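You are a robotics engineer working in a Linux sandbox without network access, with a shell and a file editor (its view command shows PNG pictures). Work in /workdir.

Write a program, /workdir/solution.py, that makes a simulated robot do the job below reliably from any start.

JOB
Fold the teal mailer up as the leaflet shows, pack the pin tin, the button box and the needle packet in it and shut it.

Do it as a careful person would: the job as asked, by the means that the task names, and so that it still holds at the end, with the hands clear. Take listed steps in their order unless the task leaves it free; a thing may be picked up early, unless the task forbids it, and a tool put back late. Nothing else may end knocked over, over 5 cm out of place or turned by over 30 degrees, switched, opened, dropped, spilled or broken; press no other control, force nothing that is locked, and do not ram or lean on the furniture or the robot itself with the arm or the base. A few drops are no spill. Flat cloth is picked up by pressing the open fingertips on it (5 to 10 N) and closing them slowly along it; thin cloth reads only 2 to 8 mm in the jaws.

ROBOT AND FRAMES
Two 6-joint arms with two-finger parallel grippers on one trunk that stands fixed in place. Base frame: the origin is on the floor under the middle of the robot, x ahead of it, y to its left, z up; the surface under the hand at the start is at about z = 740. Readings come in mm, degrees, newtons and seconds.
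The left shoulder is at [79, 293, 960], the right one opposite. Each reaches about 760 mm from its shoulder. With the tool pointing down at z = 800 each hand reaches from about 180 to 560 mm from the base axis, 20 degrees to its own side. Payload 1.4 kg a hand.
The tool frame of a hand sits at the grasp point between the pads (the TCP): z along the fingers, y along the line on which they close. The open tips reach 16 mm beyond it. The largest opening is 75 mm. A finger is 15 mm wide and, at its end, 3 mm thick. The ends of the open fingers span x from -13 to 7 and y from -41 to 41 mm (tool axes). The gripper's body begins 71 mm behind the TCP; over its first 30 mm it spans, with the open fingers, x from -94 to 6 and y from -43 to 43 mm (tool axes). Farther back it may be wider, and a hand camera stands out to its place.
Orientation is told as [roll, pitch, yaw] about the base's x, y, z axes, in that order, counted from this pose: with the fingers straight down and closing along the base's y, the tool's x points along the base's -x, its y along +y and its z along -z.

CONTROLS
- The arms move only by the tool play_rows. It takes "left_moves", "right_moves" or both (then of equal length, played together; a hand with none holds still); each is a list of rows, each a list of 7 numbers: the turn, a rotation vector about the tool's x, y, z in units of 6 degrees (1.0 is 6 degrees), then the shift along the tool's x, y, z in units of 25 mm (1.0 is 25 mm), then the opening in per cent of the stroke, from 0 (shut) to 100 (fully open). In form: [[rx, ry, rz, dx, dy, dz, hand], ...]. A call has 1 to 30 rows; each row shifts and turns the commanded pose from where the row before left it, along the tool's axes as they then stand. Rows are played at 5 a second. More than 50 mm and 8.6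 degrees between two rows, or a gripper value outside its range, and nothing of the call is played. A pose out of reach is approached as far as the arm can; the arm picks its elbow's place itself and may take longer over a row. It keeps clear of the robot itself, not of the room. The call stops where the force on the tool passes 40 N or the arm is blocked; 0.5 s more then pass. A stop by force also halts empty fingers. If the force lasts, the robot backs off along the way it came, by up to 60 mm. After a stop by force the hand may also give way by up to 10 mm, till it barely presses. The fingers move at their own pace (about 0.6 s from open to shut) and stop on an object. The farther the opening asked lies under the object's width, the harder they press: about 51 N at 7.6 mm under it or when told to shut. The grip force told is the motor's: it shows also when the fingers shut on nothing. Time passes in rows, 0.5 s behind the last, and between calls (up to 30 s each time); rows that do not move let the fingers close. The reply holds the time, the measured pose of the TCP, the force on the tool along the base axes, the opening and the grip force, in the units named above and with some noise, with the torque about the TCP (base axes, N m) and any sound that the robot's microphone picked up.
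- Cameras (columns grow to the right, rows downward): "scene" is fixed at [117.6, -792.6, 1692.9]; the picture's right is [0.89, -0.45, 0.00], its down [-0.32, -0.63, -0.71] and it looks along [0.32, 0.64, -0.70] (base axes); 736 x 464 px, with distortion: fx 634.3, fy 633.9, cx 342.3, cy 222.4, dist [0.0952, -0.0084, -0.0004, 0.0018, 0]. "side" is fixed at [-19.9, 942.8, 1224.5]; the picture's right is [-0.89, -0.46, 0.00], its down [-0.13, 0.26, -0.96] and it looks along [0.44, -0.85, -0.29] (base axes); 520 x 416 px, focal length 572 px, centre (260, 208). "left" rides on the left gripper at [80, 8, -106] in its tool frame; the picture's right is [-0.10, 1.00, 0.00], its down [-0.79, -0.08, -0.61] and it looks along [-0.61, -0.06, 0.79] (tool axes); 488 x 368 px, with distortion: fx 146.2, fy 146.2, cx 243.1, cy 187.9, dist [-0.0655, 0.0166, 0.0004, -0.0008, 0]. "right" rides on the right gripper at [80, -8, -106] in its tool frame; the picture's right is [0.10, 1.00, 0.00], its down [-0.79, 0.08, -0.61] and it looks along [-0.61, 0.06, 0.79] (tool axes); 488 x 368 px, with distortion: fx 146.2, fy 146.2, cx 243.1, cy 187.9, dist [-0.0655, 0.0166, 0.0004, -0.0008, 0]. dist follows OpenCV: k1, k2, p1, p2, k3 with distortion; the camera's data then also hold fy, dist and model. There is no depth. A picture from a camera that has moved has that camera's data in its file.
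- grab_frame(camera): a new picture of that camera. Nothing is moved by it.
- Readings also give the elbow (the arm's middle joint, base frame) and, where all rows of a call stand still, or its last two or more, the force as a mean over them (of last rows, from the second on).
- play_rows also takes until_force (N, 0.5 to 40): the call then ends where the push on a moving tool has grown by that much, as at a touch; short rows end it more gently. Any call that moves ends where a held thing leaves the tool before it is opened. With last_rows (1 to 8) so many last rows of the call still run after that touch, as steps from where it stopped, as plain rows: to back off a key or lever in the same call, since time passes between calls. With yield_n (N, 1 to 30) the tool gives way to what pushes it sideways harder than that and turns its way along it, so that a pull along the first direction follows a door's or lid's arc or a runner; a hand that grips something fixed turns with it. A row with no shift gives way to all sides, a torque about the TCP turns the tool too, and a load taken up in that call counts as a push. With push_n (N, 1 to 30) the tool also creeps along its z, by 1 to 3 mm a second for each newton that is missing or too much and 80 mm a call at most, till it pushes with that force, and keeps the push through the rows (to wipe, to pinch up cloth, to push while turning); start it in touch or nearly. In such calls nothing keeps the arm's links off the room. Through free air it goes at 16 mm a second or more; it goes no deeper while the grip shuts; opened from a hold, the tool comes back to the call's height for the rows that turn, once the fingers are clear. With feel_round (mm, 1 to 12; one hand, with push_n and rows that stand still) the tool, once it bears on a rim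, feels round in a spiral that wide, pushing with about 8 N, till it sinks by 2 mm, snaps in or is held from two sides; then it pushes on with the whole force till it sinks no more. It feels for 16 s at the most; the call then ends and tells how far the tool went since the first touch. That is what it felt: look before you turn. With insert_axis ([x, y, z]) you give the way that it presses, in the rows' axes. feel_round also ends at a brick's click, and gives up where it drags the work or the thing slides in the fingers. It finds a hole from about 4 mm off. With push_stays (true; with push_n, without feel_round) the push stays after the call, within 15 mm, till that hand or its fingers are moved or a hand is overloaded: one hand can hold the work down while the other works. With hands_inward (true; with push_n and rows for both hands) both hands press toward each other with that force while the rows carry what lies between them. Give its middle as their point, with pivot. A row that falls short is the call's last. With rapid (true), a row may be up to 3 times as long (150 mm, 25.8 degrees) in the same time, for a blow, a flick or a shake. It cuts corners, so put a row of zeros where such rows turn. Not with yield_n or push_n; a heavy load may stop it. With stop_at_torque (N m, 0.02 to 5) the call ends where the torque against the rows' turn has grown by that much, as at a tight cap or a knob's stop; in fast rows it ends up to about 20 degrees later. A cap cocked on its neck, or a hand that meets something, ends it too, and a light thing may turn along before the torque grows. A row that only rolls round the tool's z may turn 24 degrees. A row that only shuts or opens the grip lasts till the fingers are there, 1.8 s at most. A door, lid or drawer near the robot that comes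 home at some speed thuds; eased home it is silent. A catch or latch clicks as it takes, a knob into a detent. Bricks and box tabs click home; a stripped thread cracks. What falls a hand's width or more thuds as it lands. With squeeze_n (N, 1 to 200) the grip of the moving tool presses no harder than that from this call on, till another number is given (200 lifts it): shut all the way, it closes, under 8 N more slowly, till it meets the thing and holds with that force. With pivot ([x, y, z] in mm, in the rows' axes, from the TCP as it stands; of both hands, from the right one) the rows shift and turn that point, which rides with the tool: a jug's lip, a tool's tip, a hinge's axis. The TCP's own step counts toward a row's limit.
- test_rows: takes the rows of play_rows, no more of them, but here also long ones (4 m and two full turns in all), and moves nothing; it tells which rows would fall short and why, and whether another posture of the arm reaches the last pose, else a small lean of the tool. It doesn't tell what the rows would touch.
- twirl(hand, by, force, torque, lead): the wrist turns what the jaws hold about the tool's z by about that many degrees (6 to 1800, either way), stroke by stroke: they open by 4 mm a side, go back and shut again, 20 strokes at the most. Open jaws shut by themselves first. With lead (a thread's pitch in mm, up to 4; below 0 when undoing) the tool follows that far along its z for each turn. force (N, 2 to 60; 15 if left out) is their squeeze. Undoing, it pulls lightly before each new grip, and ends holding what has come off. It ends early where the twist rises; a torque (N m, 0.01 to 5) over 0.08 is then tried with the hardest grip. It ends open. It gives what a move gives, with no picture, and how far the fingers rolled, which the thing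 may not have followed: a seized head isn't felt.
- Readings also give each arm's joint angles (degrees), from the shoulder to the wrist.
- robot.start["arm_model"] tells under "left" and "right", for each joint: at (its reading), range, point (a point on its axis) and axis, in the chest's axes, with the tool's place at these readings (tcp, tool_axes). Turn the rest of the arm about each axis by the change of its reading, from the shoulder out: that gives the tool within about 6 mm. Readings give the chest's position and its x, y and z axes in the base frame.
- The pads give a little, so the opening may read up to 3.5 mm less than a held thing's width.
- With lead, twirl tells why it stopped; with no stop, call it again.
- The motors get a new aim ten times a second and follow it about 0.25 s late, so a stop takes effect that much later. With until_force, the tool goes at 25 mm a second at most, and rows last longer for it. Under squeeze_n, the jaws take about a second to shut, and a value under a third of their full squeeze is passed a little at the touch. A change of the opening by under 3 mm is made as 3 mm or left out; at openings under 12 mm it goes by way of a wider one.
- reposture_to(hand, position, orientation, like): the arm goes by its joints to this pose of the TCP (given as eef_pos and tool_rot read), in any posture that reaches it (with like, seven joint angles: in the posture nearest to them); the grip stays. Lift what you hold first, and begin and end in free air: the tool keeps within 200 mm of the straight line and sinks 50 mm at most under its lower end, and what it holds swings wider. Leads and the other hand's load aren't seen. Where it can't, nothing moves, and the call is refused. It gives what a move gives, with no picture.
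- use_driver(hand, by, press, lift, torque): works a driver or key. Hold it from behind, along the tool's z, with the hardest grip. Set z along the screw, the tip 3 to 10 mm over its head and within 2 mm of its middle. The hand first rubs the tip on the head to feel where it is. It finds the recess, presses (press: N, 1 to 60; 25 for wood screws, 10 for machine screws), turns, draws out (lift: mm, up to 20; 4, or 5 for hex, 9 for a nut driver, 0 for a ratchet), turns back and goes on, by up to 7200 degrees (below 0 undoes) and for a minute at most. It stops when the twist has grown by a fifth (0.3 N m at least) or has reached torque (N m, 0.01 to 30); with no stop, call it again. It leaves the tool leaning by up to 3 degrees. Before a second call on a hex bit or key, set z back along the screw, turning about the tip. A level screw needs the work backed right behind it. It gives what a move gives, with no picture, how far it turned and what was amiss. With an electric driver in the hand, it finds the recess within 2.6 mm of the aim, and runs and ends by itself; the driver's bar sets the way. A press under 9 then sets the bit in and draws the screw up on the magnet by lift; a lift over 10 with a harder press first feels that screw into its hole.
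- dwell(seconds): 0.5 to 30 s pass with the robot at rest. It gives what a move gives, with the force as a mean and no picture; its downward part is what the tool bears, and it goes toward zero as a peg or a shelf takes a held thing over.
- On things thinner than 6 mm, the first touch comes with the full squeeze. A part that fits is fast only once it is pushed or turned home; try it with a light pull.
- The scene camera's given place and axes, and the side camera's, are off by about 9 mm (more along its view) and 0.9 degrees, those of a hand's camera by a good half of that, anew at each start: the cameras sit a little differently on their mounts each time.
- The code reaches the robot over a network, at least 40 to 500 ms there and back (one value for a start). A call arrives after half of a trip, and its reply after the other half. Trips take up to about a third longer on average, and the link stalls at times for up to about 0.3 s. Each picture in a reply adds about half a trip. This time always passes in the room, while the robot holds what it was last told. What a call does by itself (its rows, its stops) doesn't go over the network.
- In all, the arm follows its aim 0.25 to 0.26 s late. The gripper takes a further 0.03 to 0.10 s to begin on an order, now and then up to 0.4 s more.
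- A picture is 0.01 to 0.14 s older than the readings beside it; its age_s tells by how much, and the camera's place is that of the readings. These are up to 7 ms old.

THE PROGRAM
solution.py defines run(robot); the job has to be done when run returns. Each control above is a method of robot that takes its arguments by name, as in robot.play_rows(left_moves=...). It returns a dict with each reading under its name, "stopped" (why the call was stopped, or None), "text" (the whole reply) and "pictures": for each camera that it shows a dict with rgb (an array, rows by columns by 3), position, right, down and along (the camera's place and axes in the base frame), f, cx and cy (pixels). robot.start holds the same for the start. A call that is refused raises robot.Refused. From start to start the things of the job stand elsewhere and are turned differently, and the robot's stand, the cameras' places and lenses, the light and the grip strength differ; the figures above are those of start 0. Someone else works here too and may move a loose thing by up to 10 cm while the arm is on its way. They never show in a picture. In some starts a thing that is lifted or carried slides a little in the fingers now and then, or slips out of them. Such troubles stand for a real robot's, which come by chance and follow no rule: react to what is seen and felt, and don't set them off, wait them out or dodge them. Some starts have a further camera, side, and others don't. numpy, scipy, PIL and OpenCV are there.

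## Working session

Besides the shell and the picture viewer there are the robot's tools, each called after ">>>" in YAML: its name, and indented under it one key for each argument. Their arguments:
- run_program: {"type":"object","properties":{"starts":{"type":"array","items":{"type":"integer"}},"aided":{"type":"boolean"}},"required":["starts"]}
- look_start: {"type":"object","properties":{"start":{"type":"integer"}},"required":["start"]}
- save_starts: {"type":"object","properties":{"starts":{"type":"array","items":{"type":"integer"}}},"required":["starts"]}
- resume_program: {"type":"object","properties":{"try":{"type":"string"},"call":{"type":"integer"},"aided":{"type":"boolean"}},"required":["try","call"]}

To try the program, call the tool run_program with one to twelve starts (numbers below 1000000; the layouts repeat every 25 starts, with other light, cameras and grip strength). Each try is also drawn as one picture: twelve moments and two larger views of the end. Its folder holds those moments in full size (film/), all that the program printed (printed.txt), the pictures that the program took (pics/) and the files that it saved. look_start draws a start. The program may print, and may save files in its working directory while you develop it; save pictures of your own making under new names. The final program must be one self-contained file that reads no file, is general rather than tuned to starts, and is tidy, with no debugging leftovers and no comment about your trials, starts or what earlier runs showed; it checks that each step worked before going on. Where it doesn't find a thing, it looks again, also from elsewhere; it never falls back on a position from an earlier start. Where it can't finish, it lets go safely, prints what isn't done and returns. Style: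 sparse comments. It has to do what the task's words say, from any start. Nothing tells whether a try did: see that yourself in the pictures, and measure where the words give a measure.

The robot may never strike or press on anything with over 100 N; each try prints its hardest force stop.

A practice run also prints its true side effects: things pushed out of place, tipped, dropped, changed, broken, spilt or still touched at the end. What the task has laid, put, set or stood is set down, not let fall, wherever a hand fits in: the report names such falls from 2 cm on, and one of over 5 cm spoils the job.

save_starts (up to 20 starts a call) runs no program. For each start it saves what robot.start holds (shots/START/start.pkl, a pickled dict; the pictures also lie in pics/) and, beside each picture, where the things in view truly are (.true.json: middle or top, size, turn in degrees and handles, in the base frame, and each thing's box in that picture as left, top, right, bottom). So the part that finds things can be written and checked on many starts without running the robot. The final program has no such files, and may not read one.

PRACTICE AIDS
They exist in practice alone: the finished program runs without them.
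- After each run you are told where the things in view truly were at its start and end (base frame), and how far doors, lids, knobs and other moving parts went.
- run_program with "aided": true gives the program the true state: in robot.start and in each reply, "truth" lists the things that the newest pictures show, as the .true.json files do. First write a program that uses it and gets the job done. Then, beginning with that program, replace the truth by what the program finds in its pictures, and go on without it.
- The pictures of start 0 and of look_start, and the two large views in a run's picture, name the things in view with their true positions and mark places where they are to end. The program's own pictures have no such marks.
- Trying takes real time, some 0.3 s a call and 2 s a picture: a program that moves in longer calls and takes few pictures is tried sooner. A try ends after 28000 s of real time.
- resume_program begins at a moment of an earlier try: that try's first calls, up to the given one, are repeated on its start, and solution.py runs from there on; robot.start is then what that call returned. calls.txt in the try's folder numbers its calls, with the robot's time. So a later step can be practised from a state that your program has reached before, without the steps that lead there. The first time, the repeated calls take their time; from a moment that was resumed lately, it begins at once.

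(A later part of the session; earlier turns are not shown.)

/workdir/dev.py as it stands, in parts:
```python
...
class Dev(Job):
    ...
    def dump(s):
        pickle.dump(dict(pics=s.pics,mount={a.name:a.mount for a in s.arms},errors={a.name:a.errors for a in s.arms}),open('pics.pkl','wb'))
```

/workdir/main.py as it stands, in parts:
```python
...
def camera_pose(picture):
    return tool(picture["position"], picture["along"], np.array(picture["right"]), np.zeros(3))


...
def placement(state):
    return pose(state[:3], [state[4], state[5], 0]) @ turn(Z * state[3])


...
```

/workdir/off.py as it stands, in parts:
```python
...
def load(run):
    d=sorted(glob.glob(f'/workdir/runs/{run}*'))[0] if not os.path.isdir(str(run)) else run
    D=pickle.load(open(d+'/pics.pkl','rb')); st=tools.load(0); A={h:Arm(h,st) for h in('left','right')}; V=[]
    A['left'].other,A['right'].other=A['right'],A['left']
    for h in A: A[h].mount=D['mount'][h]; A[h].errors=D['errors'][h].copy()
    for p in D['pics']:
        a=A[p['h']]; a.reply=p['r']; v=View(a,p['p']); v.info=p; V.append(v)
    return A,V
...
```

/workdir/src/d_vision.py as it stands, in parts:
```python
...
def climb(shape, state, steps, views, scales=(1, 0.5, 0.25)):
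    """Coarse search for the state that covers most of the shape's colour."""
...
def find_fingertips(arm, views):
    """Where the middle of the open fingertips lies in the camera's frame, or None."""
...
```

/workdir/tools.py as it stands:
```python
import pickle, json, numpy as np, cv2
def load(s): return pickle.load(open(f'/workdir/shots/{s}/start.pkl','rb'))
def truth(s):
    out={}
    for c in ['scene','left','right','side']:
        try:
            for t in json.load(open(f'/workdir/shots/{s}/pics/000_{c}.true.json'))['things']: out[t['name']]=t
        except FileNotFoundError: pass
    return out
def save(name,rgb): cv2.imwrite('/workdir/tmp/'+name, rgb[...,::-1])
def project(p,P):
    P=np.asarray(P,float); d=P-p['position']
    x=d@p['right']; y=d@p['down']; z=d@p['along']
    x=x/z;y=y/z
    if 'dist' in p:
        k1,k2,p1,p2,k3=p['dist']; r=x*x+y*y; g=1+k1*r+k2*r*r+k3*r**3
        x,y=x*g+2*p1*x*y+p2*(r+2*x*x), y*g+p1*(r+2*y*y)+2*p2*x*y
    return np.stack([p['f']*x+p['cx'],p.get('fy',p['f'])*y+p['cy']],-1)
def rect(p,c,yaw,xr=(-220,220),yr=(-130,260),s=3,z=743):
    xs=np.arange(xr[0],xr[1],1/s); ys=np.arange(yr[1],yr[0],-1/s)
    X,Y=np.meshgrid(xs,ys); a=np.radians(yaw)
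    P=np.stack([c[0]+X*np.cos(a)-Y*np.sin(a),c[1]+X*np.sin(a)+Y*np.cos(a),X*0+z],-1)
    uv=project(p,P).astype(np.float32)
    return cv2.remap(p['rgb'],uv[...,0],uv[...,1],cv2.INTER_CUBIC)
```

View /workdir/tmp/o.png

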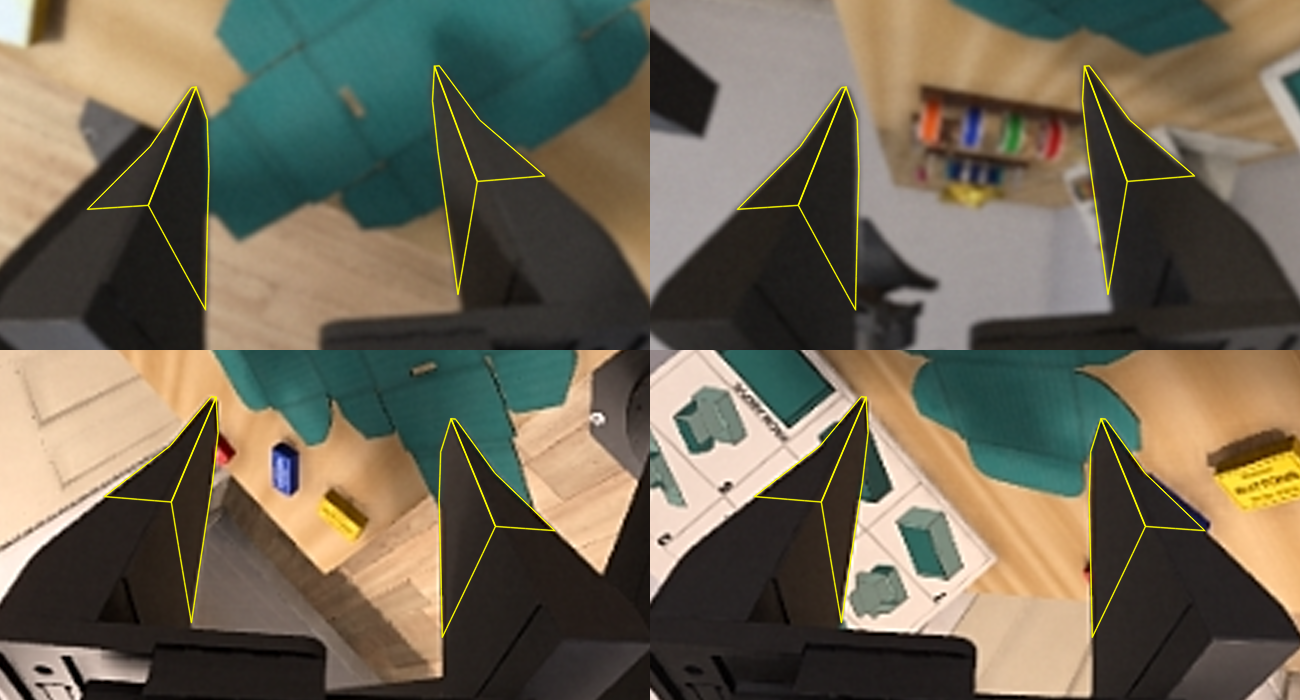

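>>> run_program:
  starts: [1,3,5,8,9,14,19,21]
  aided: true

```text
start 1: the program ran to its end; ended at 78 s after 32 calls; force stops 0; side effects: none; picture: runs/056_start1/film.png
truly, at the start (base frame, mm): teal mailer middle [335.0, -116.0, 741.0], turned -119.0 degrees; pin tin middle [381.0, 148.0, 748.0], turned 152.0 degrees; teal mailer inside top [338.0, -118.0, 743.0], turned -119.0 degrees; button box middle [474.0, 115.0, 748.0], turned -102.0 degrees; needle packet middle [554.0, -29.0, 748.0], turned 133.0 degrees; teal mailer right back ear middle [351.0, -234.0, 741.0], turned to 0.0 degrees (shut 90.0, open 0.0); teal mailer back wall middle [399.0, -152.0, 741.0], turned to -0.0 degrees (shut 90.0, open 0.0); teal mailer right outer wall middle [283.0, -208.0, 741.0], turned to -0.0 degrees (shut 90.0, open 0.0); teal mailer right wall top middle [267.0, -235.0, 741.0], turned to -0.0 degrees (shut 90.0, open 0.0); teal mailer right lid wing middle [419.0, -263.0, 741.0], turned to 0.0 degrees (shut 90.0, open 0.0); teal mailer left front ear middle [318.0, 3.0, 741.0], turned to -0.0 degrees (shut 90.0, open 0.0); teal mailer lid middle [462.0, -188.0, 741.0], turned to -0.0 degrees (shut 90.0, open 0.0); teal mailer right inner wall middle [253.0, -261.0, 741.0], turned to -0.0 degrees (shut 90.0, open 0.0); teal mailer right front ear middle [225.0, -163.0, 741.0], turned to -0.0 degrees (shut 90.0, open 0.0); teal mailer left inner wall middle [417.0, 30.0, 741.0], turned to -0.0 degrees (shut 90.0, open 0.0); teal mailer front wall middle [271.0, -79.0, 741.0], turned to 0.0 degrees (shut 90.0, open 0.0)
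truly, at the end (base frame, mm): teal mailer middle [335.0, -116.0, 741.0], turned -119.0 degrees; pin tin middle [381.0, 148.0, 748.0], turned 152.0 degrees; teal mailer inside top [338.0, -118.0, 743.0], turned -119.0 degrees; button box middle [474.0, 115.0, 748.0], turned -102.0 degrees; needle packet middle [554.0, -29.0, 748.0], turned 133.0 degrees; ribbon reel middle [358.0, -495.0, 778.0], turned 0.0 degrees; ribbon reel middle [304.0, -495.0, 778.0], turned 0.0 degrees; ribbon reel middle [412.0, -495.0, 778.0], turned 0.0 degrees; ribbon reel middle [466.0, -495.0, 778.0], turned 0.0 degrees; reel holder middle [412.0, -495.0, 747.0], turned 0.0 degrees; teal mailer right lid wing middle [419.0, -263.0, 741.0], turned to 0.0 degrees (shut 90.0, open 0.0); ribbon reel middle [520.0, -495.0, 778.0], turned 0.0 degrees; teal mailer right inner wall middle [253.0, -261.0, 741.0], turned to -0.0 degrees (shut 90.0, open 0.0); teal mailer right back ear middle [351.0, -234.0, 741.0], turned to 0.0 degrees (shut 90.0, open 0.0); teal mailer right wall top middle [267.0, -235.0, 741.0], turned to -0.0 degrees (shut 90.0, open 0.0); teal mailer left inner wall middle [417.0, 30.0, 741.0], turned to -0.0 degrees (shut 90.0, open 0.0)
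truly, parts that move: teal mailer right back ear turns from 90 (shut) to 0 (open) degrees: 0 at the start, 0 to 0 on the way, 0 at the end; teal mailer back wall turns from 90 (shut) to 0 (open) degrees: -0 at the start, -0 to -0 on the way, -0 at the end; teal mailer right outer wall turns from 90 (shut) to 0 (open) degrees: -0 at the start, -0 to -0 on the way, -0 at the end; teal mailer right wall top turns from 90 (shut) to 0 (open) degrees: -0 at the start, -0 to -0 on the way, -0 at the end; teal mailer right lid wing turns from 90 (shut) to 0 (open) degrees: 0 at the start, 0 to 0 on the way, 0 at the end; teal mailer left front ear turns from 90 (shut) to 0 (open) degrees: -0 at the start, -0 to -0 on the way, -0 at the end; teal mailer lid turns from 90 (shut) to 0 (open) degrees: -0 at the start, -0 to -0 on the way, -0 at the end; teal mailer right inner wall turns from 90 (shut) to 0 (open) degrees: -0 at the start, -0 to -0 on the way, -0 at the end

start 3: the program ran to its end; ended at 73 s after 31 calls; force stops 0; side effects: none; picture: runs/056_start3/film.png
truly, at the start (base frame, mm): teal mailer middle [472.0, -202.0, 741.0], turned -96.0 degrees; pin tin middle [504.0, 121.0, 748.0], turned 51.0 degrees; teal mailer inside top [476.0, -202.0, 743.0], turned -96.0 degrees; button box middle [616.0, 132.0, 748.0], turned 97.0 degrees; needle packet middle [578.0, -14.0, 748.0], turned -1.0 degrees; teal mailer front wall middle [399.0, -194.0, 741.0], turned to 0.0 degrees (shut 90.0, open 0.0); teal mailer right front ear middle [390.0, -289.0, 741.0], turned to -0.0 degrees (shut 90.0, open 0.0); teal mailer left front ear middle [410.0, -100.0, 741.0], turned to -0.0 degrees (shut 90.0, open 0.0); teal mailer right outer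 wall middle [461.0, -307.0, 741.0], turned to -0.0 degrees (shut 90.0, open 0.0); teal mailer right wall top middle [458.0, -338.0, 741.0], turned to -0.0 degrees (shut 90.0, open 0.0); teal mailer left outer wall middle [483.0, -97.0, 741.0], turned to -0.0 degrees (shut 90.0, open 0.0); teal mailer right inner wall middle [455.0, -368.0, 741.0], turned to -0.0 degrees (shut 90.0, open 0.0); teal mailer back wall middle [546.0, -210.0, 741.0], turned to -0.0 degrees (shut 90.0, open 0.0); teal mailer left wall top middle [487.0, -66.0, 741.0], turned to -0.0 degrees (shut 90.0, open 0.0); teal mailer right back ear middle [534.0, -304.0, 741.0], turned to 0.0 degrees (shut 90.0, open 0.0); teal mailer left inner wall middle [490.0, -36.0, 741.0], turned to -0.0 degrees (shut 90.0, open 0.0)
truly, at the end (base frame, mm): teal mailer middle [472.0, -202.0, 741.0], turned -96.0 degrees; pin tin middle [504.0, 121.0, 748.0], turned 51.0 degrees; teal mailer inside top [476.0, -202.0, 743.0], turned -96.0 degrees; button box middle [616.0, 132.0, 748.0], turned 97.0 degrees; needle packet middle [578.0, -14.0, 748.0], turned -1.0 degrees; ribbon reel middle [454.0, -545.0, 778.0], turned 0.0 degrees; ribbon reel middle [508.0, -545.0, 778.0], turned 0.0 degrees; teal mailer right inner wall middle [455.0, -368.0, 741.0], turned to -0.0 degrees (shut 90.0, open 0.0); ribbon reel middle [562.0, -545.0, 778.0], turned 0.0 degrees; teal mailer right wall top middle [458.0, -338.0, 741.0], turned to -0.0 degrees (shut 90.0, open 0.0); teal mailer left inner wall middle [490.0, -36.0, 741.0], turned to -0.0 degrees (shut 90.0, open 0.0); teal mailer left front ear middle [410.0, -100.0, 741.0], turned to -0.0 degrees (shut 90.0, open 0.0); teal mailer right front ear middle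 [390.0, -289.0, 741.0], turned to -0.0 degrees (shut 90.0, open 0.0); teal mailer left wall top middle [487.0, -66.0, 741.0], turned to -0.0 degrees (shut 90.0, open 0.0); reel holder middle [562.0, -545.0, 747.0], turned 0.0 degrees; teal mailer right outer wall middle [461.0, -307.0, 741.0], turned to -0.0 degrees (shut 90.0, open 0.0)
truly, parts that move: teal mailer front wall turns from 90 (shut) to 0 (open) degrees: 0 at the start, 0 to 0 on the way, 0 at the end; teal mailer right front ear turns from 90 (shut) to 0 (open) degrees: -0 at the start, -0 to -0 on the way, -0 at the end; teal mailer left front ear turns from 90 (shut) to 0 (open) degrees: -0 at the start, -0 to -0 on the way, -0 at the end; teal mailer right outer wall turns from 90 (shut) to 0 (open) degrees: -0 at the start, -0 to -0 on the way, -0 at the end; teal mailer right wall top turns from 90 (shut) to 0 (open) degrees: -0 at the start, -0 to -0 on the way, -0 at the end; teal mailer left outer wall turns from 90 (shut) to 0 (open) degrees: -0 at the start, -0 to -0 on the way, -0 at the end; teal mailer right inner wall turns from 90 (shut) to 0 (open) degrees: -0 at the start, -0 to -0 on the way, -0 at the end; teal mailer back wall turns from 90 (shut) to 0 (open) degrees: -0 at the start, -0 to -0 on the way, -0 at the end

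start 5: the program ran to its end; ended at 78 s after 32 calls; force stops 0; side effects: none; picture: runs/056_start5/film.png
truly, at the start (base frame, mm): teal mailer middle [399.0, -184.0, 741.0], turned -25.0 degrees; pin tin middle [296.0, 61.0, 748.0], turned -51.0 degrees; teal mailer inside top [400.0, -180.0, 743.0], turned -25.0 degrees; button box middle [286.0, -37.0, 748.0], turned -134.0 degrees; needle packet middle [382.0, 109.0, 748.0], turned 174.0 degrees; teal mailer left front ear middle [282.0, -208.0, 741.0], turned to -0.0 degrees (shut 90.0, open 0.0); teal mailer left outer wall middle [303.0, -138.0, 741.0], turned to -0.0 degrees (shut 90.0, open 0.0); teal mailer front wall middle [367.0, -250.0, 741.0], turned to 0.0 degrees (shut 90.0, open 0.0); teal mailer left wall top middle [275.0, -125.0, 741.0], turned to -0.0 degrees (shut 90.0, open 0.0); teal mailer left back ear middle [344.0, -77.0, 741.0], turned to 0.0 degrees (shut 90.0, open 0.0); teal mailer back wall middle [430.0, -117.0, 741.0], turned to -0.0 degrees (shut 90.0, open 0.0); teal mailer left inner wall middle [248.0, -112.0, 741.0], turned to -0.0 degrees (shut 90.0, open 0.0); teal mailer right front ear middle [453.0, -290.0, 741.0], turned to -0.0 degrees (shut 90.0, open 0.0); teal mailer right outer wall middle [494.0, -229.0, 741.0], turned to -0.0 degrees (shut 90.0, open 0.0); teal mailer right back ear middle [515.0, -159.0, 741.0], turned to 0.0 degrees (shut 90.0, open 0.0); teal mailer left lid wing middle [383.0, -14.0, 741.0], turned to 0.0 degrees (shut 90.0, open 0.0)
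truly, at the end (base frame, mm): teal mailer middle [399.0, -184.0, 741.0], turned -25.0 degrees; pin tin middle [296.0, 61.0, 748.0], turned -51.0 degrees; teal mailer inside top [400.0, -180.0, 743.0], turned -25.0 degrees; button box middle [286.0, -37.0, 748.0], turned -134.0 degrees; needle packet middle [382.0, 109.0, 748.0], turned 174.0 degrees; ribbon reel middle [304.0, -545.0, 778.0], turned 0.0 degrees; ribbon reel middle [358.0, -545.0, 778.0], turned 0.0 degrees; ribbon reel middle [412.0, -545.0, 778.0], turned 0.0 degrees; reel holder middle [412.0, -545.0, 747.0], turned 0.0 degrees; ribbon reel middle [466.0, -545.0, 778.0], turned 0.0 degrees; teal mailer left lid wing middle [383.0, -14.0, 741.0], turned to 0.0 degrees (shut 90.0, open 0.0); ribbon reel middle [520.0, -545.0, 778.0], turned 0.0 degrees; reel rod middle [350.0, -722.0, 764.0], turned -180.0 degrees; teal mailer left back ear middle [344.0, -77.0, 741.0], turned to 0.0 degrees (shut 90.0, open 0.0); teal mailer tuck flap middle [491.0, 11.0, 741.0], turned to -0.0 degrees (shut 90.0, open 0.0); teal mailer lid middle [461.0, -51.0, 741.0], turned to -0.0 degrees (shut 90.0, open 0.0)
truly, parts that move: teal mailer left front ear turns from 90 (shut) to 0 (open) degrees: -0 at the start, -0 to -0 on the way, -0 at the end; teal mailer left outer wall turns from 90 (shut) to 0 (open) degrees: -0 at the start, -0 to -0 on the way, -0 at the end; teal mailer front wall turns from 90 (shut) to 0 (open) degrees: 0 at the start, 0 to 0 on the way, 0 at the end; teal mailer left wall top turns from 90 (shut) to 0 (open) degrees: -0 at the start, -0 to -0 on the way, -0 at the end; teal mailer left back ear turns from 90 (shut) to 0 (open) degrees: 0 at the start, 0 to 0 on the way, 0 at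 the end; teal mailer back wall turns from 90 (shut) to 0 (open) degrees: -0 at the start, -0 to -0 on the way, -0 at the end; teal mailer left inner wall turns from 90 (shut) to 0 (open) degrees: -0 at the start, -0 to -0 on the way, -0 at the end; teal mailer right front ear turns from 90 (shut) to 0 (open) degrees: -0 at the start, -0 to -0 on the way, -0 at the end

start 8: the program ran to its end; ended at 72 s after 31 calls; force stops 0; side effects: none; picture: runs/056_start8/film.png
truly, at the start (base frame, mm): teal mailer middle [470.0, -118.0, 741.0], turned 152.0 degrees; pin tin middle [471.0, 161.0, 748.0], turned 65.0 degrees; teal mailer inside top [468.0, -121.0, 743.0], turned 152.0 degrees; button box middle [434.0, 274.0, 748.0], turned -117.0 degrees; needle packet middle [710.0, 260.0, 748.0], turned 23.0 degrees; teal mailer right back ear middle [352.0, -137.0, 741.0], turned to 0.0 degrees (shut 90.0, open 0.0); teal mailer right wall top middle [349.0, -53.0, 741.0], turned to -0.0 degrees (shut 90.0, open 0.0); teal mailer right inner wall middle [323.0, -39.0, 741.0], turned to -0.0 degrees (shut 90.0, open 0.0); teal mailer right outer wall middle [376.0, -68.0, 741.0], turned to -0.0 degrees (shut 90.0, open 0.0); teal mailer right lid wing middle [324.0, -206.0, 741.0], turned to 0.0 degrees (shut 90.0, open 0.0); teal mailer right front ear middle [420.0, -9.0, 741.0], turned to -0.0 degrees (shut 90.0, open 0.0); teal mailer back wall middle [435.0, -183.0, 741.0], turned to -0.0 degrees (shut 90.0, open 0.0); teal mailer lid middle [401.0, -247.0, 741.0], turned to -0.0 degrees (shut 90.0, open 0.0); teal mailer front wall middle [505.0, -53.0, 741.0], turned to 0.0 degrees (shut 90.0, open 0.0); teal mailer tuck flap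 middle [369.0, -307.0, 741.0], turned to -0.0 degrees (shut 90.0, open 0.0); teal mailer left back ear middle [519.0, -226.0, 741.0], turned to 0.0 degrees (shut 90.0, open 0.0)
truly, at the end (base frame, mm): teal mailer middle [470.0, -118.0, 741.0], turned 152.0 degrees; pin tin middle [471.0, 161.0, 748.0], turned 65.0 degrees; teal mailer inside top [468.0, -121.0, 743.0], turned 152.0 degrees; button box middle [434.0, 274.0, 748.0], turned -117.0 degrees; needle packet middle [710.0, 260.0, 748.0], turned 23.0 degrees; ribbon reel middle [454.0, -395.0, 778.0], turned 0.0 degrees; teal mailer tuck flap middle [369.0, -307.0, 741.0], turned to -0.0 degrees (shut 90.0, open 0.0); ribbon reel middle [508.0, -395.0, 778.0], turned 0.0 degrees; guide bar middle [436.0, -575.0, 764.0], turned -180.0 degrees; teal mailer lid middle [401.0, -247.0, 741.0], turned to -0.0 degrees (shut 90.0, open 0.0); reel rod middle [500.0, -572.0, 764.0], turned -180.0 degrees; rod knob middle [468.0, -575.0, 759.0], turned -180.0 degrees; teal mailer left lid wing middle [477.0, -288.0, 741.0], turned to 0.0 degrees (shut 90.0, open 0.0); ribbon reel middle [562.0, -395.0, 778.0], turned 0.0 degrees; rod holder middle [467.0, -575.0, 752.0], turned -90.0 degrees; teal mailer right front ear middle [420.0, -9.0, 741.0], turned to -0.0 degrees (shut 90.0, open 0.0)
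truly, parts that move: teal mailer right back ear turns from 90 (shut) to 0 (open) degrees: 0 at the start, 0 to 0 on the way, 0 at the end; teal mailer right wall top turns from 90 (shut) to 0 (open) degrees: -0 at the start, -0 to -0 on the way, -0 at the end; teal mailer right inner wall turns from 90 (shut) to 0 (open) degrees: -0 at the start, -0 to -0 on the way, -0 at the end; teal mailer right outer wall turns from 90 (shut) to 0 (open) degrees: -0 at the start, -0 to -0 on the way, -0 at the end; teal mailer right lid wing turns from 90 (shut) to 0 (open) degrees: 0 at the start, 0 to 0 on the way, 0 at the end; teal mailer right front ear turns from 90 (shut) to 0 (open) degrees: -0 at the start, -0 to -0 on the way, -0 at the end; teal mailer back wall turns from 90 (shut) to 0 (open) degrees: -0 at the start, -0 to -0 on the way, -0 at the end; teal mailer lid turns from 90 (shut) to 0 (open) degrees: -0 at the start, -0 to -0 on the way, -0 at the end

start 9: the program ran to its end; ended at 26 s after 11 calls; force stops 0; side effects: none; picture: runs/056_start9/film.png
truly, at the start (base frame, mm): teal mailer middle [365.0, -244.0, 741.0], turned 118.0 degrees; pin tin middle [501.0, 20.0, 748.0], turned -77.0 degrees; teal mailer inside top [361.0, -246.0, 743.0], turned 118.0 degrees; button box middle [406.0, -28.0, 748.0], turned 75.0 degrees; needle packet middle [312.0, 29.0, 748.0], turned 97.0 degrees; teal mailer back wall middle [299.0, -278.0, 741.0], turned to -0.0 degrees (shut 90.0, open 0.0); teal mailer lid middle [235.0, -312.0, 741.0], turned to -0.0 degrees (shut 90.0, open 0.0); teal mailer right back ear middle [257.0, -193.0, 741.0], turned to 0.0 degrees (shut 90.0, open 0.0); teal mailer right lid wing middle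 [195.0, -235.0, 741.0], turned to 0.0 degrees (shut 90.0, open 0.0); teal mailer left back ear middle [345.0, -361.0, 741.0], turned to 0.0 degrees (shut 90.0, open 0.0); teal mailer left lid wing middle [275.0, -388.0, 741.0], turned to 0.0 degrees (shut 90.0, open 0.0); teal mailer tuck flap middle [174.0, -344.0, 741.0], turned to -0.0 degrees (shut 90.0, open 0.0); teal mailer right outer wall middle [316.0, -150.0, 741.0], turned to -0.0 degrees (shut 90.0, open 0.0); teal mailer left outer wall middle [414.0, -338.0, 741.0], turned to -0.0 degrees (shut 90.0, open 0.0); teal mailer right wall top middle [301.0, -123.0, 741.0], turned to -0.0 degrees (shut 90.0, open 0.0); teal mailer front wall middle [430.0, -210.0, 741.0], turned to 0.0 degrees (shut 90.0, open 0.0)
truly, at the end (base frame, mm): teal mailer middle [365.0, -244.0, 741.0], turned 118.0 degrees; pin tin middle [501.0, 20.0, 748.0], turned -77.0 degrees; teal mailer inside top [361.0, -246.0, 743.0], turned 118.0 degrees; button box middle [406.0, -28.0, 748.0], turned 75.0 degrees; needle packet middle [312.0, 29.0, 748.0], turned 97.0 degrees; teal mailer lid middle [235.0, -312.0, 741.0], turned to -0.0 degrees (shut 90.0, open 0.0); teal mailer right lid wing middle [195.0, -235.0, 741.0], turned to 0.0 degrees (shut 90.0, open 0.0); teal mailer back wall middle [299.0, -278.0, 741.0], turned to -0.0 degrees (shut 90.0, open 0.0); teal mailer tuck flap middle [174.0, -344.0, 741.0], turned to -0.0 degrees (shut 90.0, open 0.0); teal mailer right back ear middle [257.0, -193.0, 741.0], turned to 0.0 degrees (shut 90.0, open 0.0); teal mailer left lid wing middle [275.0, -388.0, 741.0], turned to 0.0 degrees (shut 90.0, open 0.0); teal mailer left back ear middle [345.0, -361.0, 741.0], turned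 to 0.0 degrees (shut 90.0, open 0.0); teal mailer right outer wall middle [316.0, -150.0, 741.0], turned to -0.0 degrees (shut 90.0, open 0.0); teal mailer right wall top middle [301.0, -123.0, 741.0], turned to -0.0 degrees (shut 90.0, open 0.0); teal mailer right inner wall middle [287.0, -96.0, 741.0], turned to -0.0 degrees (shut 90.0, open 0.0); teal mailer left outer wall middle [414.0, -338.0, 741.0], turned to -0.0 degrees (shut 90.0, open 0.0)
truly, parts that move: teal mailer back wall turns from 90 (shut) to 0 (open) degrees: -0 at the start, -0 to -0 on the way, -0 at the end; teal mailer lid turns from 90 (shut) to 0 (open) degrees: -0 at the start, -0 to -0 on the way, -0 at the end; teal mailer right back ear turns from 90 (shut) to 0 (open) degrees: 0 at the start, 0 to 0 on the way, 0 at the end; teal mailer right lid wing turns from 90 (shut) to 0 (open) degrees: 0 at the start, 0 to 0 on the way, 0 at the end; teal mailer left back ear turns from 90 (shut) to 0 (open) degrees: 0 at the start, 0 to 0 on the way, 0 at the end; teal mailer left lid wing turns from 90 (shut) to 0 (open) degrees: 0 at the start, 0 to 0 on the way, 0 at the end; teal mailer tuck flap turns from 90 (shut) to 0 (open) degrees: -0 at the start, -0 to -0 on the way, -0 at the end; teal mailer right outer wall turns from 90 (shut) to 0 (open) degrees: -0 at the start, -0 to -0 on the way, -0 at the end

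start 14: the program ran to its end; ended at 67 s after 30 calls; force stops 0; side effects: none; picture: runs/056_start14/film.png
truly, at the start (base frame, mm): teal mailer middle [503.0, -92.0, 741.0], turned 42.0 degrees; pin tin middle [672.0, 245.0, 748.0], turned 175.0 degrees; teal mailer inside top [500.0, -89.0, 743.0], turned 42.0 degrees; button box middle [467.0, 155.0, 748.0], turned 175.0 degrees; needle packet middle [606.0, 157.0, 748.0], turned -99.0 degrees; teal mailer tuck flap middle [360.0, 68.0, 741.0], turned to -0.0 degrees (shut 90.0, open 0.0); teal mailer left lid wing middle [341.0, -41.0, 741.0], turned to 0.0 degrees (shut 90.0, open 0.0); teal mailer left back ear middle [384.0, -101.0, 741.0], turned to 0.0 degrees (shut 90.0, open 0.0); teal mailer right lid wing middle [470.0, 75.0, 741.0], turned to 0.0 degrees (shut 90.0, open 0.0); teal mailer lid middle [405.0, 17.0, 741.0], turned to -0.0 degrees (shut 90.0, open 0.0); teal mailer left inner wall middle [378.0, -203.0, 741.0], turned to -0.0 degrees (shut 90.0, open 0.0); teal mailer left wall top middle [401.0, -183.0, 741.0], turned to -0.0 degrees (shut 90.0, open 0.0); teal mailer left outer wall middle [424.0, -163.0, 741.0], turned to -0.0 degrees (shut 90.0, open 0.0); teal mailer back wall middle [453.0, -37.0, 741.0], turned to -0.0 degrees (shut 90.0, open 0.0); teal mailer right back ear middle [525.0, 25.0, 741.0], turned to 0.0 degrees (shut 90.0, open 0.0); teal mailer left front ear middle [480.0, -210.0, 741.0], turned to -0.0 degrees (shut 90.0, open 0.0)
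truly, at the end (base frame, mm): teal mailer middle [503.0, -92.0, 741.0], turned 42.0 degrees; pin tin middle [672.0, 245.0, 748.0], turned 175.0 degrees; teal mailer inside top [500.0, -89.0, 743.0], turned 42.0 degrees; button box middle [467.0, 155.0, 748.0], turned 175.0 degrees; needle packet middle [606.0, 157.0, 748.0], turned -99.0 degrees; ribbon reel middle [404.0, -445.0, 778.0], turned 0.0 degrees; ribbon reel middle [458.0, -445.0, 778.0], turned 0.0 degrees; teal mailer tuck flap middle [360.0, 68.0, 741.0], turned to -0.0 degrees (shut 90.0, open 0.0); ribbon reel middle [512.0, -445.0, 778.0], turned 0.0 degrees; teal mailer left inner wall middle [378.0, -203.0, 741.0], turned to -0.0 degrees (shut 90.0, open 0.0); reel holder middle [512.0, -445.0, 747.0], turned 0.0 degrees; teal mailer right lid wing middle [470.0, 75.0, 741.0], turned to 0.0 degrees (shut 90.0, open 0.0); teal mailer left wall top middle [401.0, -183.0, 741.0], turned to -0.0 degrees (shut 90.0, open 0.0); teal mailer lid middle [405.0, 17.0, 741.0], turned to -0.0 degrees (shut 90.0, open 0.0); ribbon reel middle [566.0, -445.0, 778.0], turned 0.0 degrees; reel rod middle [450.0, -622.0, 764.0], turned -180.0 degrees
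truly, parts that move: teal mailer tuck flap turns from 90 (shut) to 0 (open) degrees: -0 at the start, -0 to -0 on the way, -0 at the end; teal mailer left lid wing turns from 90 (shut) to 0 (open) degrees: 0 at the start, 0 to 0 on the way, 0 at the end; teal mailer left back ear turns from 90 (shut) to 0 (open) degrees: 0 at the start, 0 to 0 on the way, 0 at the end; teal mailer right lid wing turns from 90 (shut) to 0 (open) degrees: 0 at the start, 0 to 0 on the way, 0 at the end; teal mailer lid turns from 90 (shut) to 0 (open) degrees: -0 at the start, -0 to -0 on the way, -0 at the end; teal mailer left inner wall turns from 90 (shut) to 0 (open) degrees: -0 at the start, -0 to -0 on the way, -0 at the end; teal mailer left wall top turns from 90 (shut) to 0 (open) degrees: -0 at the start, -0 to -0 on the way, -0 at the end; teal mailer left outer wall turns from 90 (shut) to 0 (open) degrees: -0 at the start, -0 to -0 on the way, -0 at the end

start 19: the program ran to its end; ended at 81 s after 32 calls; force stops 0; side effects: none; picture: runs/056_start19/film.png
truly, at the start (base frame, mm): teal mailer middle [406.0, -288.0, 741.0], turned -95.0 degrees; pin tin middle [434.0, 97.0, 748.0], turned 75.0 degrees; teal mailer inside top [410.0, -289.0, 743.0], turned -95.0 degrees; button box middle [483.0, -28.0, 748.0], turned 54.0 degrees; needle packet middle [566.0, 94.0, 748.0], turned 17.0 degrees; teal mailer left front ear middle [341.0, -188.0, 741.0], turned to -0.0 degrees (shut 90.0, open 0.0); teal mailer front wall middle [333.0, -282.0, 741.0], turned to 0.0 degrees (shut 90.0, open 0.0); teal mailer left outer wall middle [414.0, -183.0, 741.0], turned to -0.0 degrees (shut 90.0, open 0.0); teal mailer left wall top middle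 [417.0, -152.0, 741.0], turned to -0.0 degrees (shut 90.0, open 0.0); teal mailer left inner wall middle [419.0, -122.0, 741.0], turned to -0.0 degrees (shut 90.0, open 0.0); teal mailer right front ear middle [326.0, -377.0, 741.0], turned to -0.0 degrees (shut 90.0, open 0.0); teal mailer left back ear middle [486.0, -199.0, 741.0], turned to 0.0 degrees (shut 90.0, open 0.0); teal mailer back wall middle [480.0, -294.0, 741.0], turned to -0.0 degrees (shut 90.0, open 0.0); teal mailer right outer wall middle [398.0, -394.0, 741.0], turned to -0.0 degrees (shut 90.0, open 0.0); teal mailer right wall top middle [395.0, -425.0, 741.0], turned to -0.0 degrees (shut 90.0, open 0.0); teal mailer right back ear middle [471.0, -389.0, 741.0], turned to 0.0 degrees (shut 90.0, open 0.0)
truly, at the end (base frame, mm): teal mailer middle [406.0, -288.0, 741.0], turned -95.0 degrees; pin tin middle [434.0, 97.0, 748.0], turned 75.0 degrees; teal mailer inside top [410.0, -289.0, 743.0], turned -95.0 degrees; button box middle [483.0, -28.0, 748.0], turned 54.0 degrees; needle packet middle [566.0, 94.0, 748.0], turned 17.0 degrees; ribbon reel middle [354.0, -545.0, 778.0], turned 0.0 degrees; ribbon reel middle [408.0, -545.0, 778.0], turned 0.0 degrees; ribbon reel middle [462.0, -545.0, 778.0], turned 0.0 degrees; teal mailer right inner wall middle [393.0, -455.0, 741.0], turned to -0.0 degrees (shut 90.0, open 0.0); teal mailer right wall top middle [395.0, -425.0, 741.0], turned to -0.0 degrees (shut 90.0, open 0.0); teal mailer right outer wall middle [398.0, -394.0, 741.0], turned to -0.0 degrees (shut 90.0, open 0.0); teal mailer right front ear middle [326.0, -377.0, 741.0], turned to -0.0 degrees (shut 90.0, open 0.0); reel holder middle [462.0, -545.0, 747.0],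 turned 0.0 degrees; ribbon reel middle [516.0, -545.0, 778.0], turned 0.0 degrees; reel rod middle [400.0, -722.0, 764.0], turned -180.0 degrees; teal mailer right back ear middle [471.0, -389.0, 741.0], turned to 0.0 degrees (shut 90.0, open 0.0)
truly, parts that move: teal mailer left front ear turns from 90 (shut) to 0 (open) degrees: -0 at the start, -0 to -0 on the way, -0 at the end; teal mailer front wall turns from 90 (shut) to 0 (open) degrees: 0 at the start, 0 to 0 on the way, 0 at the end; teal mailer left outer wall turns from 90 (shut) to 0 (open) degrees: -0 at the start, -0 to -0 on the way, -0 at the end; teal mailer left wall top turns from 90 (shut) to 0 (open) degrees: -0 at the start, -0 to -0 on the way, -0 at the end; teal mailer left inner wall turns from 90 (shut) to 0 (open) degrees: -0 at the start, -0 to -0 on the way, -0 at the end; teal mailer right front ear turns from 90 (shut) to 0 (open) degrees: -0 at the start, -0 to -0 on the way, -0 at the end; teal mailer left back ear turns from 90 (shut) to 0 (open) degrees: 0 at the start, 0 to 0 on the way, 0 at the end; teal mailer back wall turns from 90 (shut) to 0 (open) degrees: -0 at the start, -0 to -0 on the way, -0 at the end

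start 21: the program ran to its end; ended at 20 s after 8 calls; force stops 0; side effects: none; picture: runs/056_start21/film.png
truly, at the start (base frame, mm): teal mailer middle [273.0, -124.0, 741.0], turned -98.0 degrees; pin tin middle [339.0, 127.0, 748.0], turned 3.0 degrees; teal mailer inside top [277.0, -124.0, 743.0], turned -98.0 degrees; button box middle [434.0, 53.0, 748.0], turned -173.0 degrees; needle packet middle [441.0, 133.0, 748.0], turned -112.0 degrees; teal mailer back wall middle [347.0, -134.0, 741.0], turned to -0.0 degrees (shut 90.0, open 0.0); teal mailer left back ear middle [358.0, -40.0, 741.0], turned to 0.0 degrees (shut 90.0, open 0.0); teal mailer right back ear middle [331.0, -228.0, 741.0], turned to 0.0 degrees (shut 90.0, open 0.0); teal mailer front wall middle [200.0, -113.0, 741.0], turned to 0.0 degrees (shut 90.0, open 0.0); teal mailer left outer wall middle [288.0, -19.0, 741.0], turned to -0.0 degrees (shut 90.0, open 0.0); teal mailer right outer wall middle [258.0, -229.0, 741.0], turned to -0.0 degrees (shut 90.0, open 0.0); teal mailer lid middle [418.0, -145.0, 741.0], turned to -0.0 degrees (shut 90.0, open 0.0); teal mailer left wall top middle [293.0, 12.0, 741.0], turned to -0.0 degrees (shut 90.0, open 0.0); teal mailer left front ear middle [215.0, -19.0, 741.0], turned to -0.0 degrees (shut 90.0, open 0.0); teal mailer right wall top middle [254.0, -259.0, 741.0], turned to -0.0 degrees (shut 90.0, open 0.0); teal mailer right front ear middle [188.0, -207.0, 741.0], turned to -0.0 degrees (shut 90.0, open 0.0)
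truly, at the end (base frame, mm): teal mailer middle [273.0, -124.0, 741.0], turned -98.0 degrees; pin tin middle [339.0, 127.0, 748.0], turned 3.0 degrees; teal mailer inside top [277.0, -124.0, 743.0], turned -98.0 degrees; button box middle [434.0, 53.0, 748.0], turned -173.0 degrees; needle packet middle [441.0, 133.0, 748.0], turned -112.0 degrees; teal mailer right front ear middle [188.0, -207.0, 741.0], turned to -0.0 degrees (shut 90.0, open 0.0); teal mailer right outer wall middle [258.0, -229.0, 741.0], turned to -0.0 degrees (shut 90.0, open 0.0); teal mailer right wall top middle [254.0, -259.0, 741.0], turned to -0.0 degrees (shut 90.0, open 0.0); teal mailer right inner wall middle [249.0, -289.0, 741.0], turned to -0.0 degrees (shut 90.0, open 0.0); teal mailer front wall middle [200.0, -113.0, 741.0], turned to 0.0 degrees (shut 90.0, open 0.0); teal mailer right back ear middle [331.0, -228.0, 741.0], turned to 0.0 degrees (shut 90.0, open 0.0); teal mailer left inner wall middle [297.0, 41.0, 741.0], turned to -0.0 degrees (shut 90.0, open 0.0); teal mailer back wall middle [347.0, -134.0, 741.0], turned to -0.0 degrees (shut 90.0, open 0.0); teal mailer left wall top middle [293.0, 12.0, 741.0], turned to -0.0 degrees (shut 90.0, open 0.0); teal mailer left front ear middle [215.0, -19.0, 741.0], turned to -0.0 degrees (shut 90.0, open 0.0); teal mailer left outer wall middle [288.0, -19.0, 741.0], turned to -0.0 degrees (shut 90.0, open 0.0)
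truly, parts that move: teal mailer back wall turns from 90 (shut) to 0 (open) degrees: -0 at the start, -0 to -0 on the way, -0 at the end; teal mailer left back ear turns from 90 (shut) to 0 (open) degrees: 0 at the start, 0 to 0 on the way, 0 at the end; teal mailer right back ear turns from 90 (shut) to 0 (open) degrees: 0 at the start, 0 to 0 on the way, 0 at the end; teal mailer front wall turns from 90 (shut) to 0 (open) degrees: 0 at the start, 0 to 0 on the way, 0 at the end; teal mailer left outer wall turns from 90 (shut) to 0 (open) degrees: -0 at the start, -0 to -0 on the way, -0 at the end; teal mailer right outer wall turns from 90 (shut) to 0 (open) degrees: -0 at the start, -0 to -0 on the way, -0 at the end; teal mailer lid turns from 90 (shut) to 0 (open) degrees: -0 at the start, -0 to -0 on the way, -0 at the end; teal mailer left wall top turns from 90 (shut) to 0 (open) degrees: -0 at the start, -0 to -0 on the way, -0 at the end
```

```bash
cd /workdir; for s in 9 21; do cat runs/056_start$s/log.txt | tail -12; done; for s in 1 3 5 8 14 19; do echo == $s; head -14 runs/056_start$s/log.txt | awk '{printf "%s/%s ", $(NF-1),$NF}'; echo; tail -3 runs/056_start$s/log.txt| sed 's/  */ /g'; done
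```

```text
    self.travel(arm, T)
    ~~~~~~~~~~~^^^^^^^^
  File "/workdir/main.py", line 658, in travel
    self.move(arm, best[1], opening, step=40)
    ~~~~~~~~~^^^^^^^^^^^^^^^^^^^^^^^^^^^^^^^^
  File "/workdir/main.py", line 578, in move
    self.play([{arm: (T, arm.opening if opening is None else opening[i])} for i, T in enumerate(poses)], step, rest)
    ~~~~~~~~~^^^^^^^^^^^^^^^^^^^^^^^^^^^^^^^^^^^^^^^^^^^^^^^^^^^^^^^^^^^^^^^^^^^^^^^^^^^^^^^^^^^^^^^^^^^^^^^^^^^^^^^
  File "/workdir/main.py", line 615, in play
    raise Setback(reason)
main.Setback: out of reach

    self.travel(arm, T)
    ~~~~~~~~~~~^^^^^^^^
  File "/workdir/main.py", line 658, in travel
    self.move(arm, best[1], opening, step=40)
    ~~~~~~~~~^^^^^^^^^^^^^^^^^^^^^^^^^^^^^^^^
  File "/workdir/main.py", line 578, in move
    self.play([{arm: (T, arm.opening if opening is None else opening[i])} for i, T in enumerate(poses)], step, rest)
    ~~~~~~~~~^^^^^^^^^^^^^^^^^^^^^^^^^^^^^^^^^^^^^^^^^^^^^^^^^^^^^^^^^^^^^^^^^^^^^^^^^^^^^^^^^^^^^^^^^^^^^^^^^^^^^^^
  File "/workdir/main.py", line 615, in play
    raise Setback(reason)
main.Setback: out of reach

== 1
231/0.99 158/0.98 284/0.99 225/0.96 286/1.0 262/1.0 280/0.99 243/0.99 281/1.0 264/0.99 257/0.98 291/1.0 251/0.99 209/0.97 
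78.1 [ 332.4 -125.9 741.5 239.2] [ 335. -116. 741.5 -119. ] 14
[ 1.2 0.1 -0.3 -1. -0.2 4.4 1.5 -0.6 -5. -0.3 0.3 -0.1] [ -1.2 -12.5 150.8]
[-0.7 0. 0.3 1. 1.5 -3.9 3.6 -8.1 3.6 0. 0.4 0.1] [ -4.7 -3.9 141.3]
== 3
174/0.99 246/0.98 249/0.99 263/1.0 293/0.99 251/1.0 169/0.97 293/0.99 283/1.0 287/0.99 251/0.99 292/0.99 188/0.99 ]/14 
72.9 [ 459.3 -198.9 741.5 264.4] [ 472. -202. 741.5 -96. ] 14
[ -0.5 1.1 -0.4 4.8 1. 1.5 -2. 0.3 -12. -0.1 0.2 0.2] [ 2.6 -13.9 157.6]
[ 0.5 -0.4 0.7 2.1 0.1 1.4 -2.7 -0.7 -6.3 -0.6 0.4 0.5] [ 1.3 -13.2 151.9]
== 5
213/1.0 144/0.96 268/1.0 274/1.0 280/1.0 264/0.99 270/1.0 177/0.97 249/0.98 261/0.99 280/0.99 289/0.99 277/0.99 226/0.98 
77.4 [ 410.9 -178.7 741.5 -24.4] [ 399. -184. 741.5 -25. ] 14
[-0.7 -0.2 0.1 -1.2 0.2 0.6 -6.8 -0. -6.2 -0.4 0.7 0.5] [ 3.6 -13.5 151.9]
[ 1. -0.4 0. -3.4 0.7 0.1 -1.3 4. -2.1 -0.5 -0.4 -0.3] [ 2.8 -17.1 147.4]
== 8
221/0.98 111/0.97 235/0.99 269/0.99 237/0.98 256/1.0 296/0.99 232/0.97 236/0.99 279/0.99 276/0.99 272/1.0 240/0.96 179/0.97 
72.1 [ 462. -112.6 741.5 152.9] [ 470. -118. 741.5 152. ] 14
[-1.1 1.1 -0.7 4.2 -0.3 -0.6 0.9 -3.1 4.6 -0.4 0.1 -0.1] [ 0.4 -10.4 141.2]
[ 1.3 -0.6 0.7 0.4 1.1 -2.6 -1.7 0.7 5.4 0.1 -0.1 -0.3] [ 2.3 -12.4 139.6]
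== 14
182/0.95 163/0.93 287/1.0 278/0.99 245/0.98 234/0.99 271/1.0 159/0.93 263/0.99 274/1.0 249/0.99 279/1.0 251/0.99 209/0.96 
67.0 [503.8 -90.5 741.5 42.4] [503. -92. 741.5 42. ] 14
[-0.2 0.3 -0.1 0.2 0. -1.5 2. 0.8 7.7 -0.2 -0.6 -0.3] [ -0.8 -14.7 137.4]
[ 0.7 0.3 -0.9 -0.3 0.2 -5.8 -1.3 1.5 -9.1 -0.7 0.6 0.2] [ -0.4 -15.5 154.4]
== 19
255/0.99 254/0.98 290/0.99 275/1.0 243/1.0 292/0.99 242/0.99 250/1.0 274/0.99 279/1.0 240/1.0 244/0.99 157/0.96 ]/14 
80.8 [ 403.1 -279.3 741.5 266.6] [ 406. -288. 741.5 -95. ] 14
[-0.3 1.2 -1.3 4.5 3.7 -3. -2.9 8.6 -2.3 -0.6 0.3 0.4] [ 3. -20.7 147.5]
[ 1.6 -0.7 0.7 0.1 0.5 1.4 -3.2 2.2 -6.2 -0.5 -0.2 -0.1] [ 3.8 -15.1 151.7]
```

```bash
cd /workdir && tail -3 runs/056_start9/calls.txt | cut -c1-600; tail -2 runs/056_start21/calls.txt | cut -c1-600; cat > tmp/t7.py <<'E'
import sys; sys.path.insert(0,'/workdir')
from off import *
from scipy.optimize import least_squares
runs=['055_start0']+[f'056_start{n}' for n in (1,3,5,8,14,19)]
spread = np.r_[30, 30, 20, 10, 4, 4, np.zeros(len(SLOT))]
DATA=[]
for r in runs:
    A,V=load(r); S=[]
    for v in V:
        tr=v.info['truth']; rough=climb(MAILER,tr,{0:16,1:16,3:4},[v])[1]
        f=Fit(MAILER,rough,spread,[v],reaches=(14,9,6,4,3,2,2))
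        if f.matched>90 and f.quality>.8: S.append((v.arm.name,v.joints,v.reading,inv(f.camera)@placement(f.state),f.information,f.camera,f.state[:6],camera_pose(v.lens),v.info['r']))
    tips={h:find_fingertips(a,[v for v in V if v.arm is a]) for h,a in A.items()}
    DATA.append((r,{h:a.mount for h,a in A.items()},tips,S,tr))
pickle.dump(DATA,open('caldata.pkl','wb'))
for r,m,t,S,tr in DATA:
    for h in m:
        D=[inv(s[2])@s[7] for s in S if s[0]==h]
        print(r,h,m[h][:3,3],'spread of given',np.ptp([d[:3,3] for d in D],axis=0), np.ptp([ (s[7]@inv(m[h])@inv(s[2]))[:3,3] for s in S if s[0]==h],axis=0))
E
python tmp/t7.py
```

```text
9 18.1 s grab_frame
10 25.2 s play_rows
11 26.1 s play_rows
7 15.2 s grab_frame
8 19.8 s play_rows
055_start0 left [  79.9    6.2 -106.8] spread of given [2.8 2.8 1.4] [2.4 1.7 1.9]
055_start0 right [  79.6   -7.9 -106.1] spread of given [0.3 0.4 0.5] [4.3 4.  1.9]
056_start1 left [  79.5    6.7 -106.9] spread of given [1.7 2.1 0.5] [1.3 0.8 1.7]
056_start1 right [  79.5   -7.9 -106.1] spread of given [0.6 0.6 0.7] [2.3 2.3 1. ]
056_start3 left [  79.1    6.4 -106.8] spread of given [2.3 2.5 1. ] [4.2 5.  2.3]
056_start3 right [  79.7   -7.5 -106.2] spread of given [0.3 0.4 0.6] [2.4 1.9 1.4]
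056_start5 left [  79.1    9.3 -107.1] spread of given [2.4 1.9 0.8] [4.2 3.8 2. ]
056_start5 right [  79.5   -8.1 -106.4] spread of given [0.4 0.7 0.4] [2.2 2.6 0.9]
056_start8 left [  79.7    6.6 -107.1] spread of given [2.6 2.7 1.2] [4.1 6.2 2. ]
056_start8 right [  79.1   -7.7 -106.1] spread of given [0.4 0.7 0.3] [5.4 6.9 3.7]
056_start14 left [  78.7    7.6 -107. ] spread of given [2.  2.2 1.1] [5.8 3.  1.9]
056_start14 right [  79.8   -7.7 -106.3] spread of given [0.7 0.5 0.6] [4.  3.1 1.7]
056_start19 left [  80.8    6.9 -105.1] spread of given [1.8 3.4 1. ] [4.3 2.3 2.4]
056_start19 right [  79.8   -7.6 -106.2] spread of given [0.6 0.3 0.3] [2.5 2.7 1.1]
```

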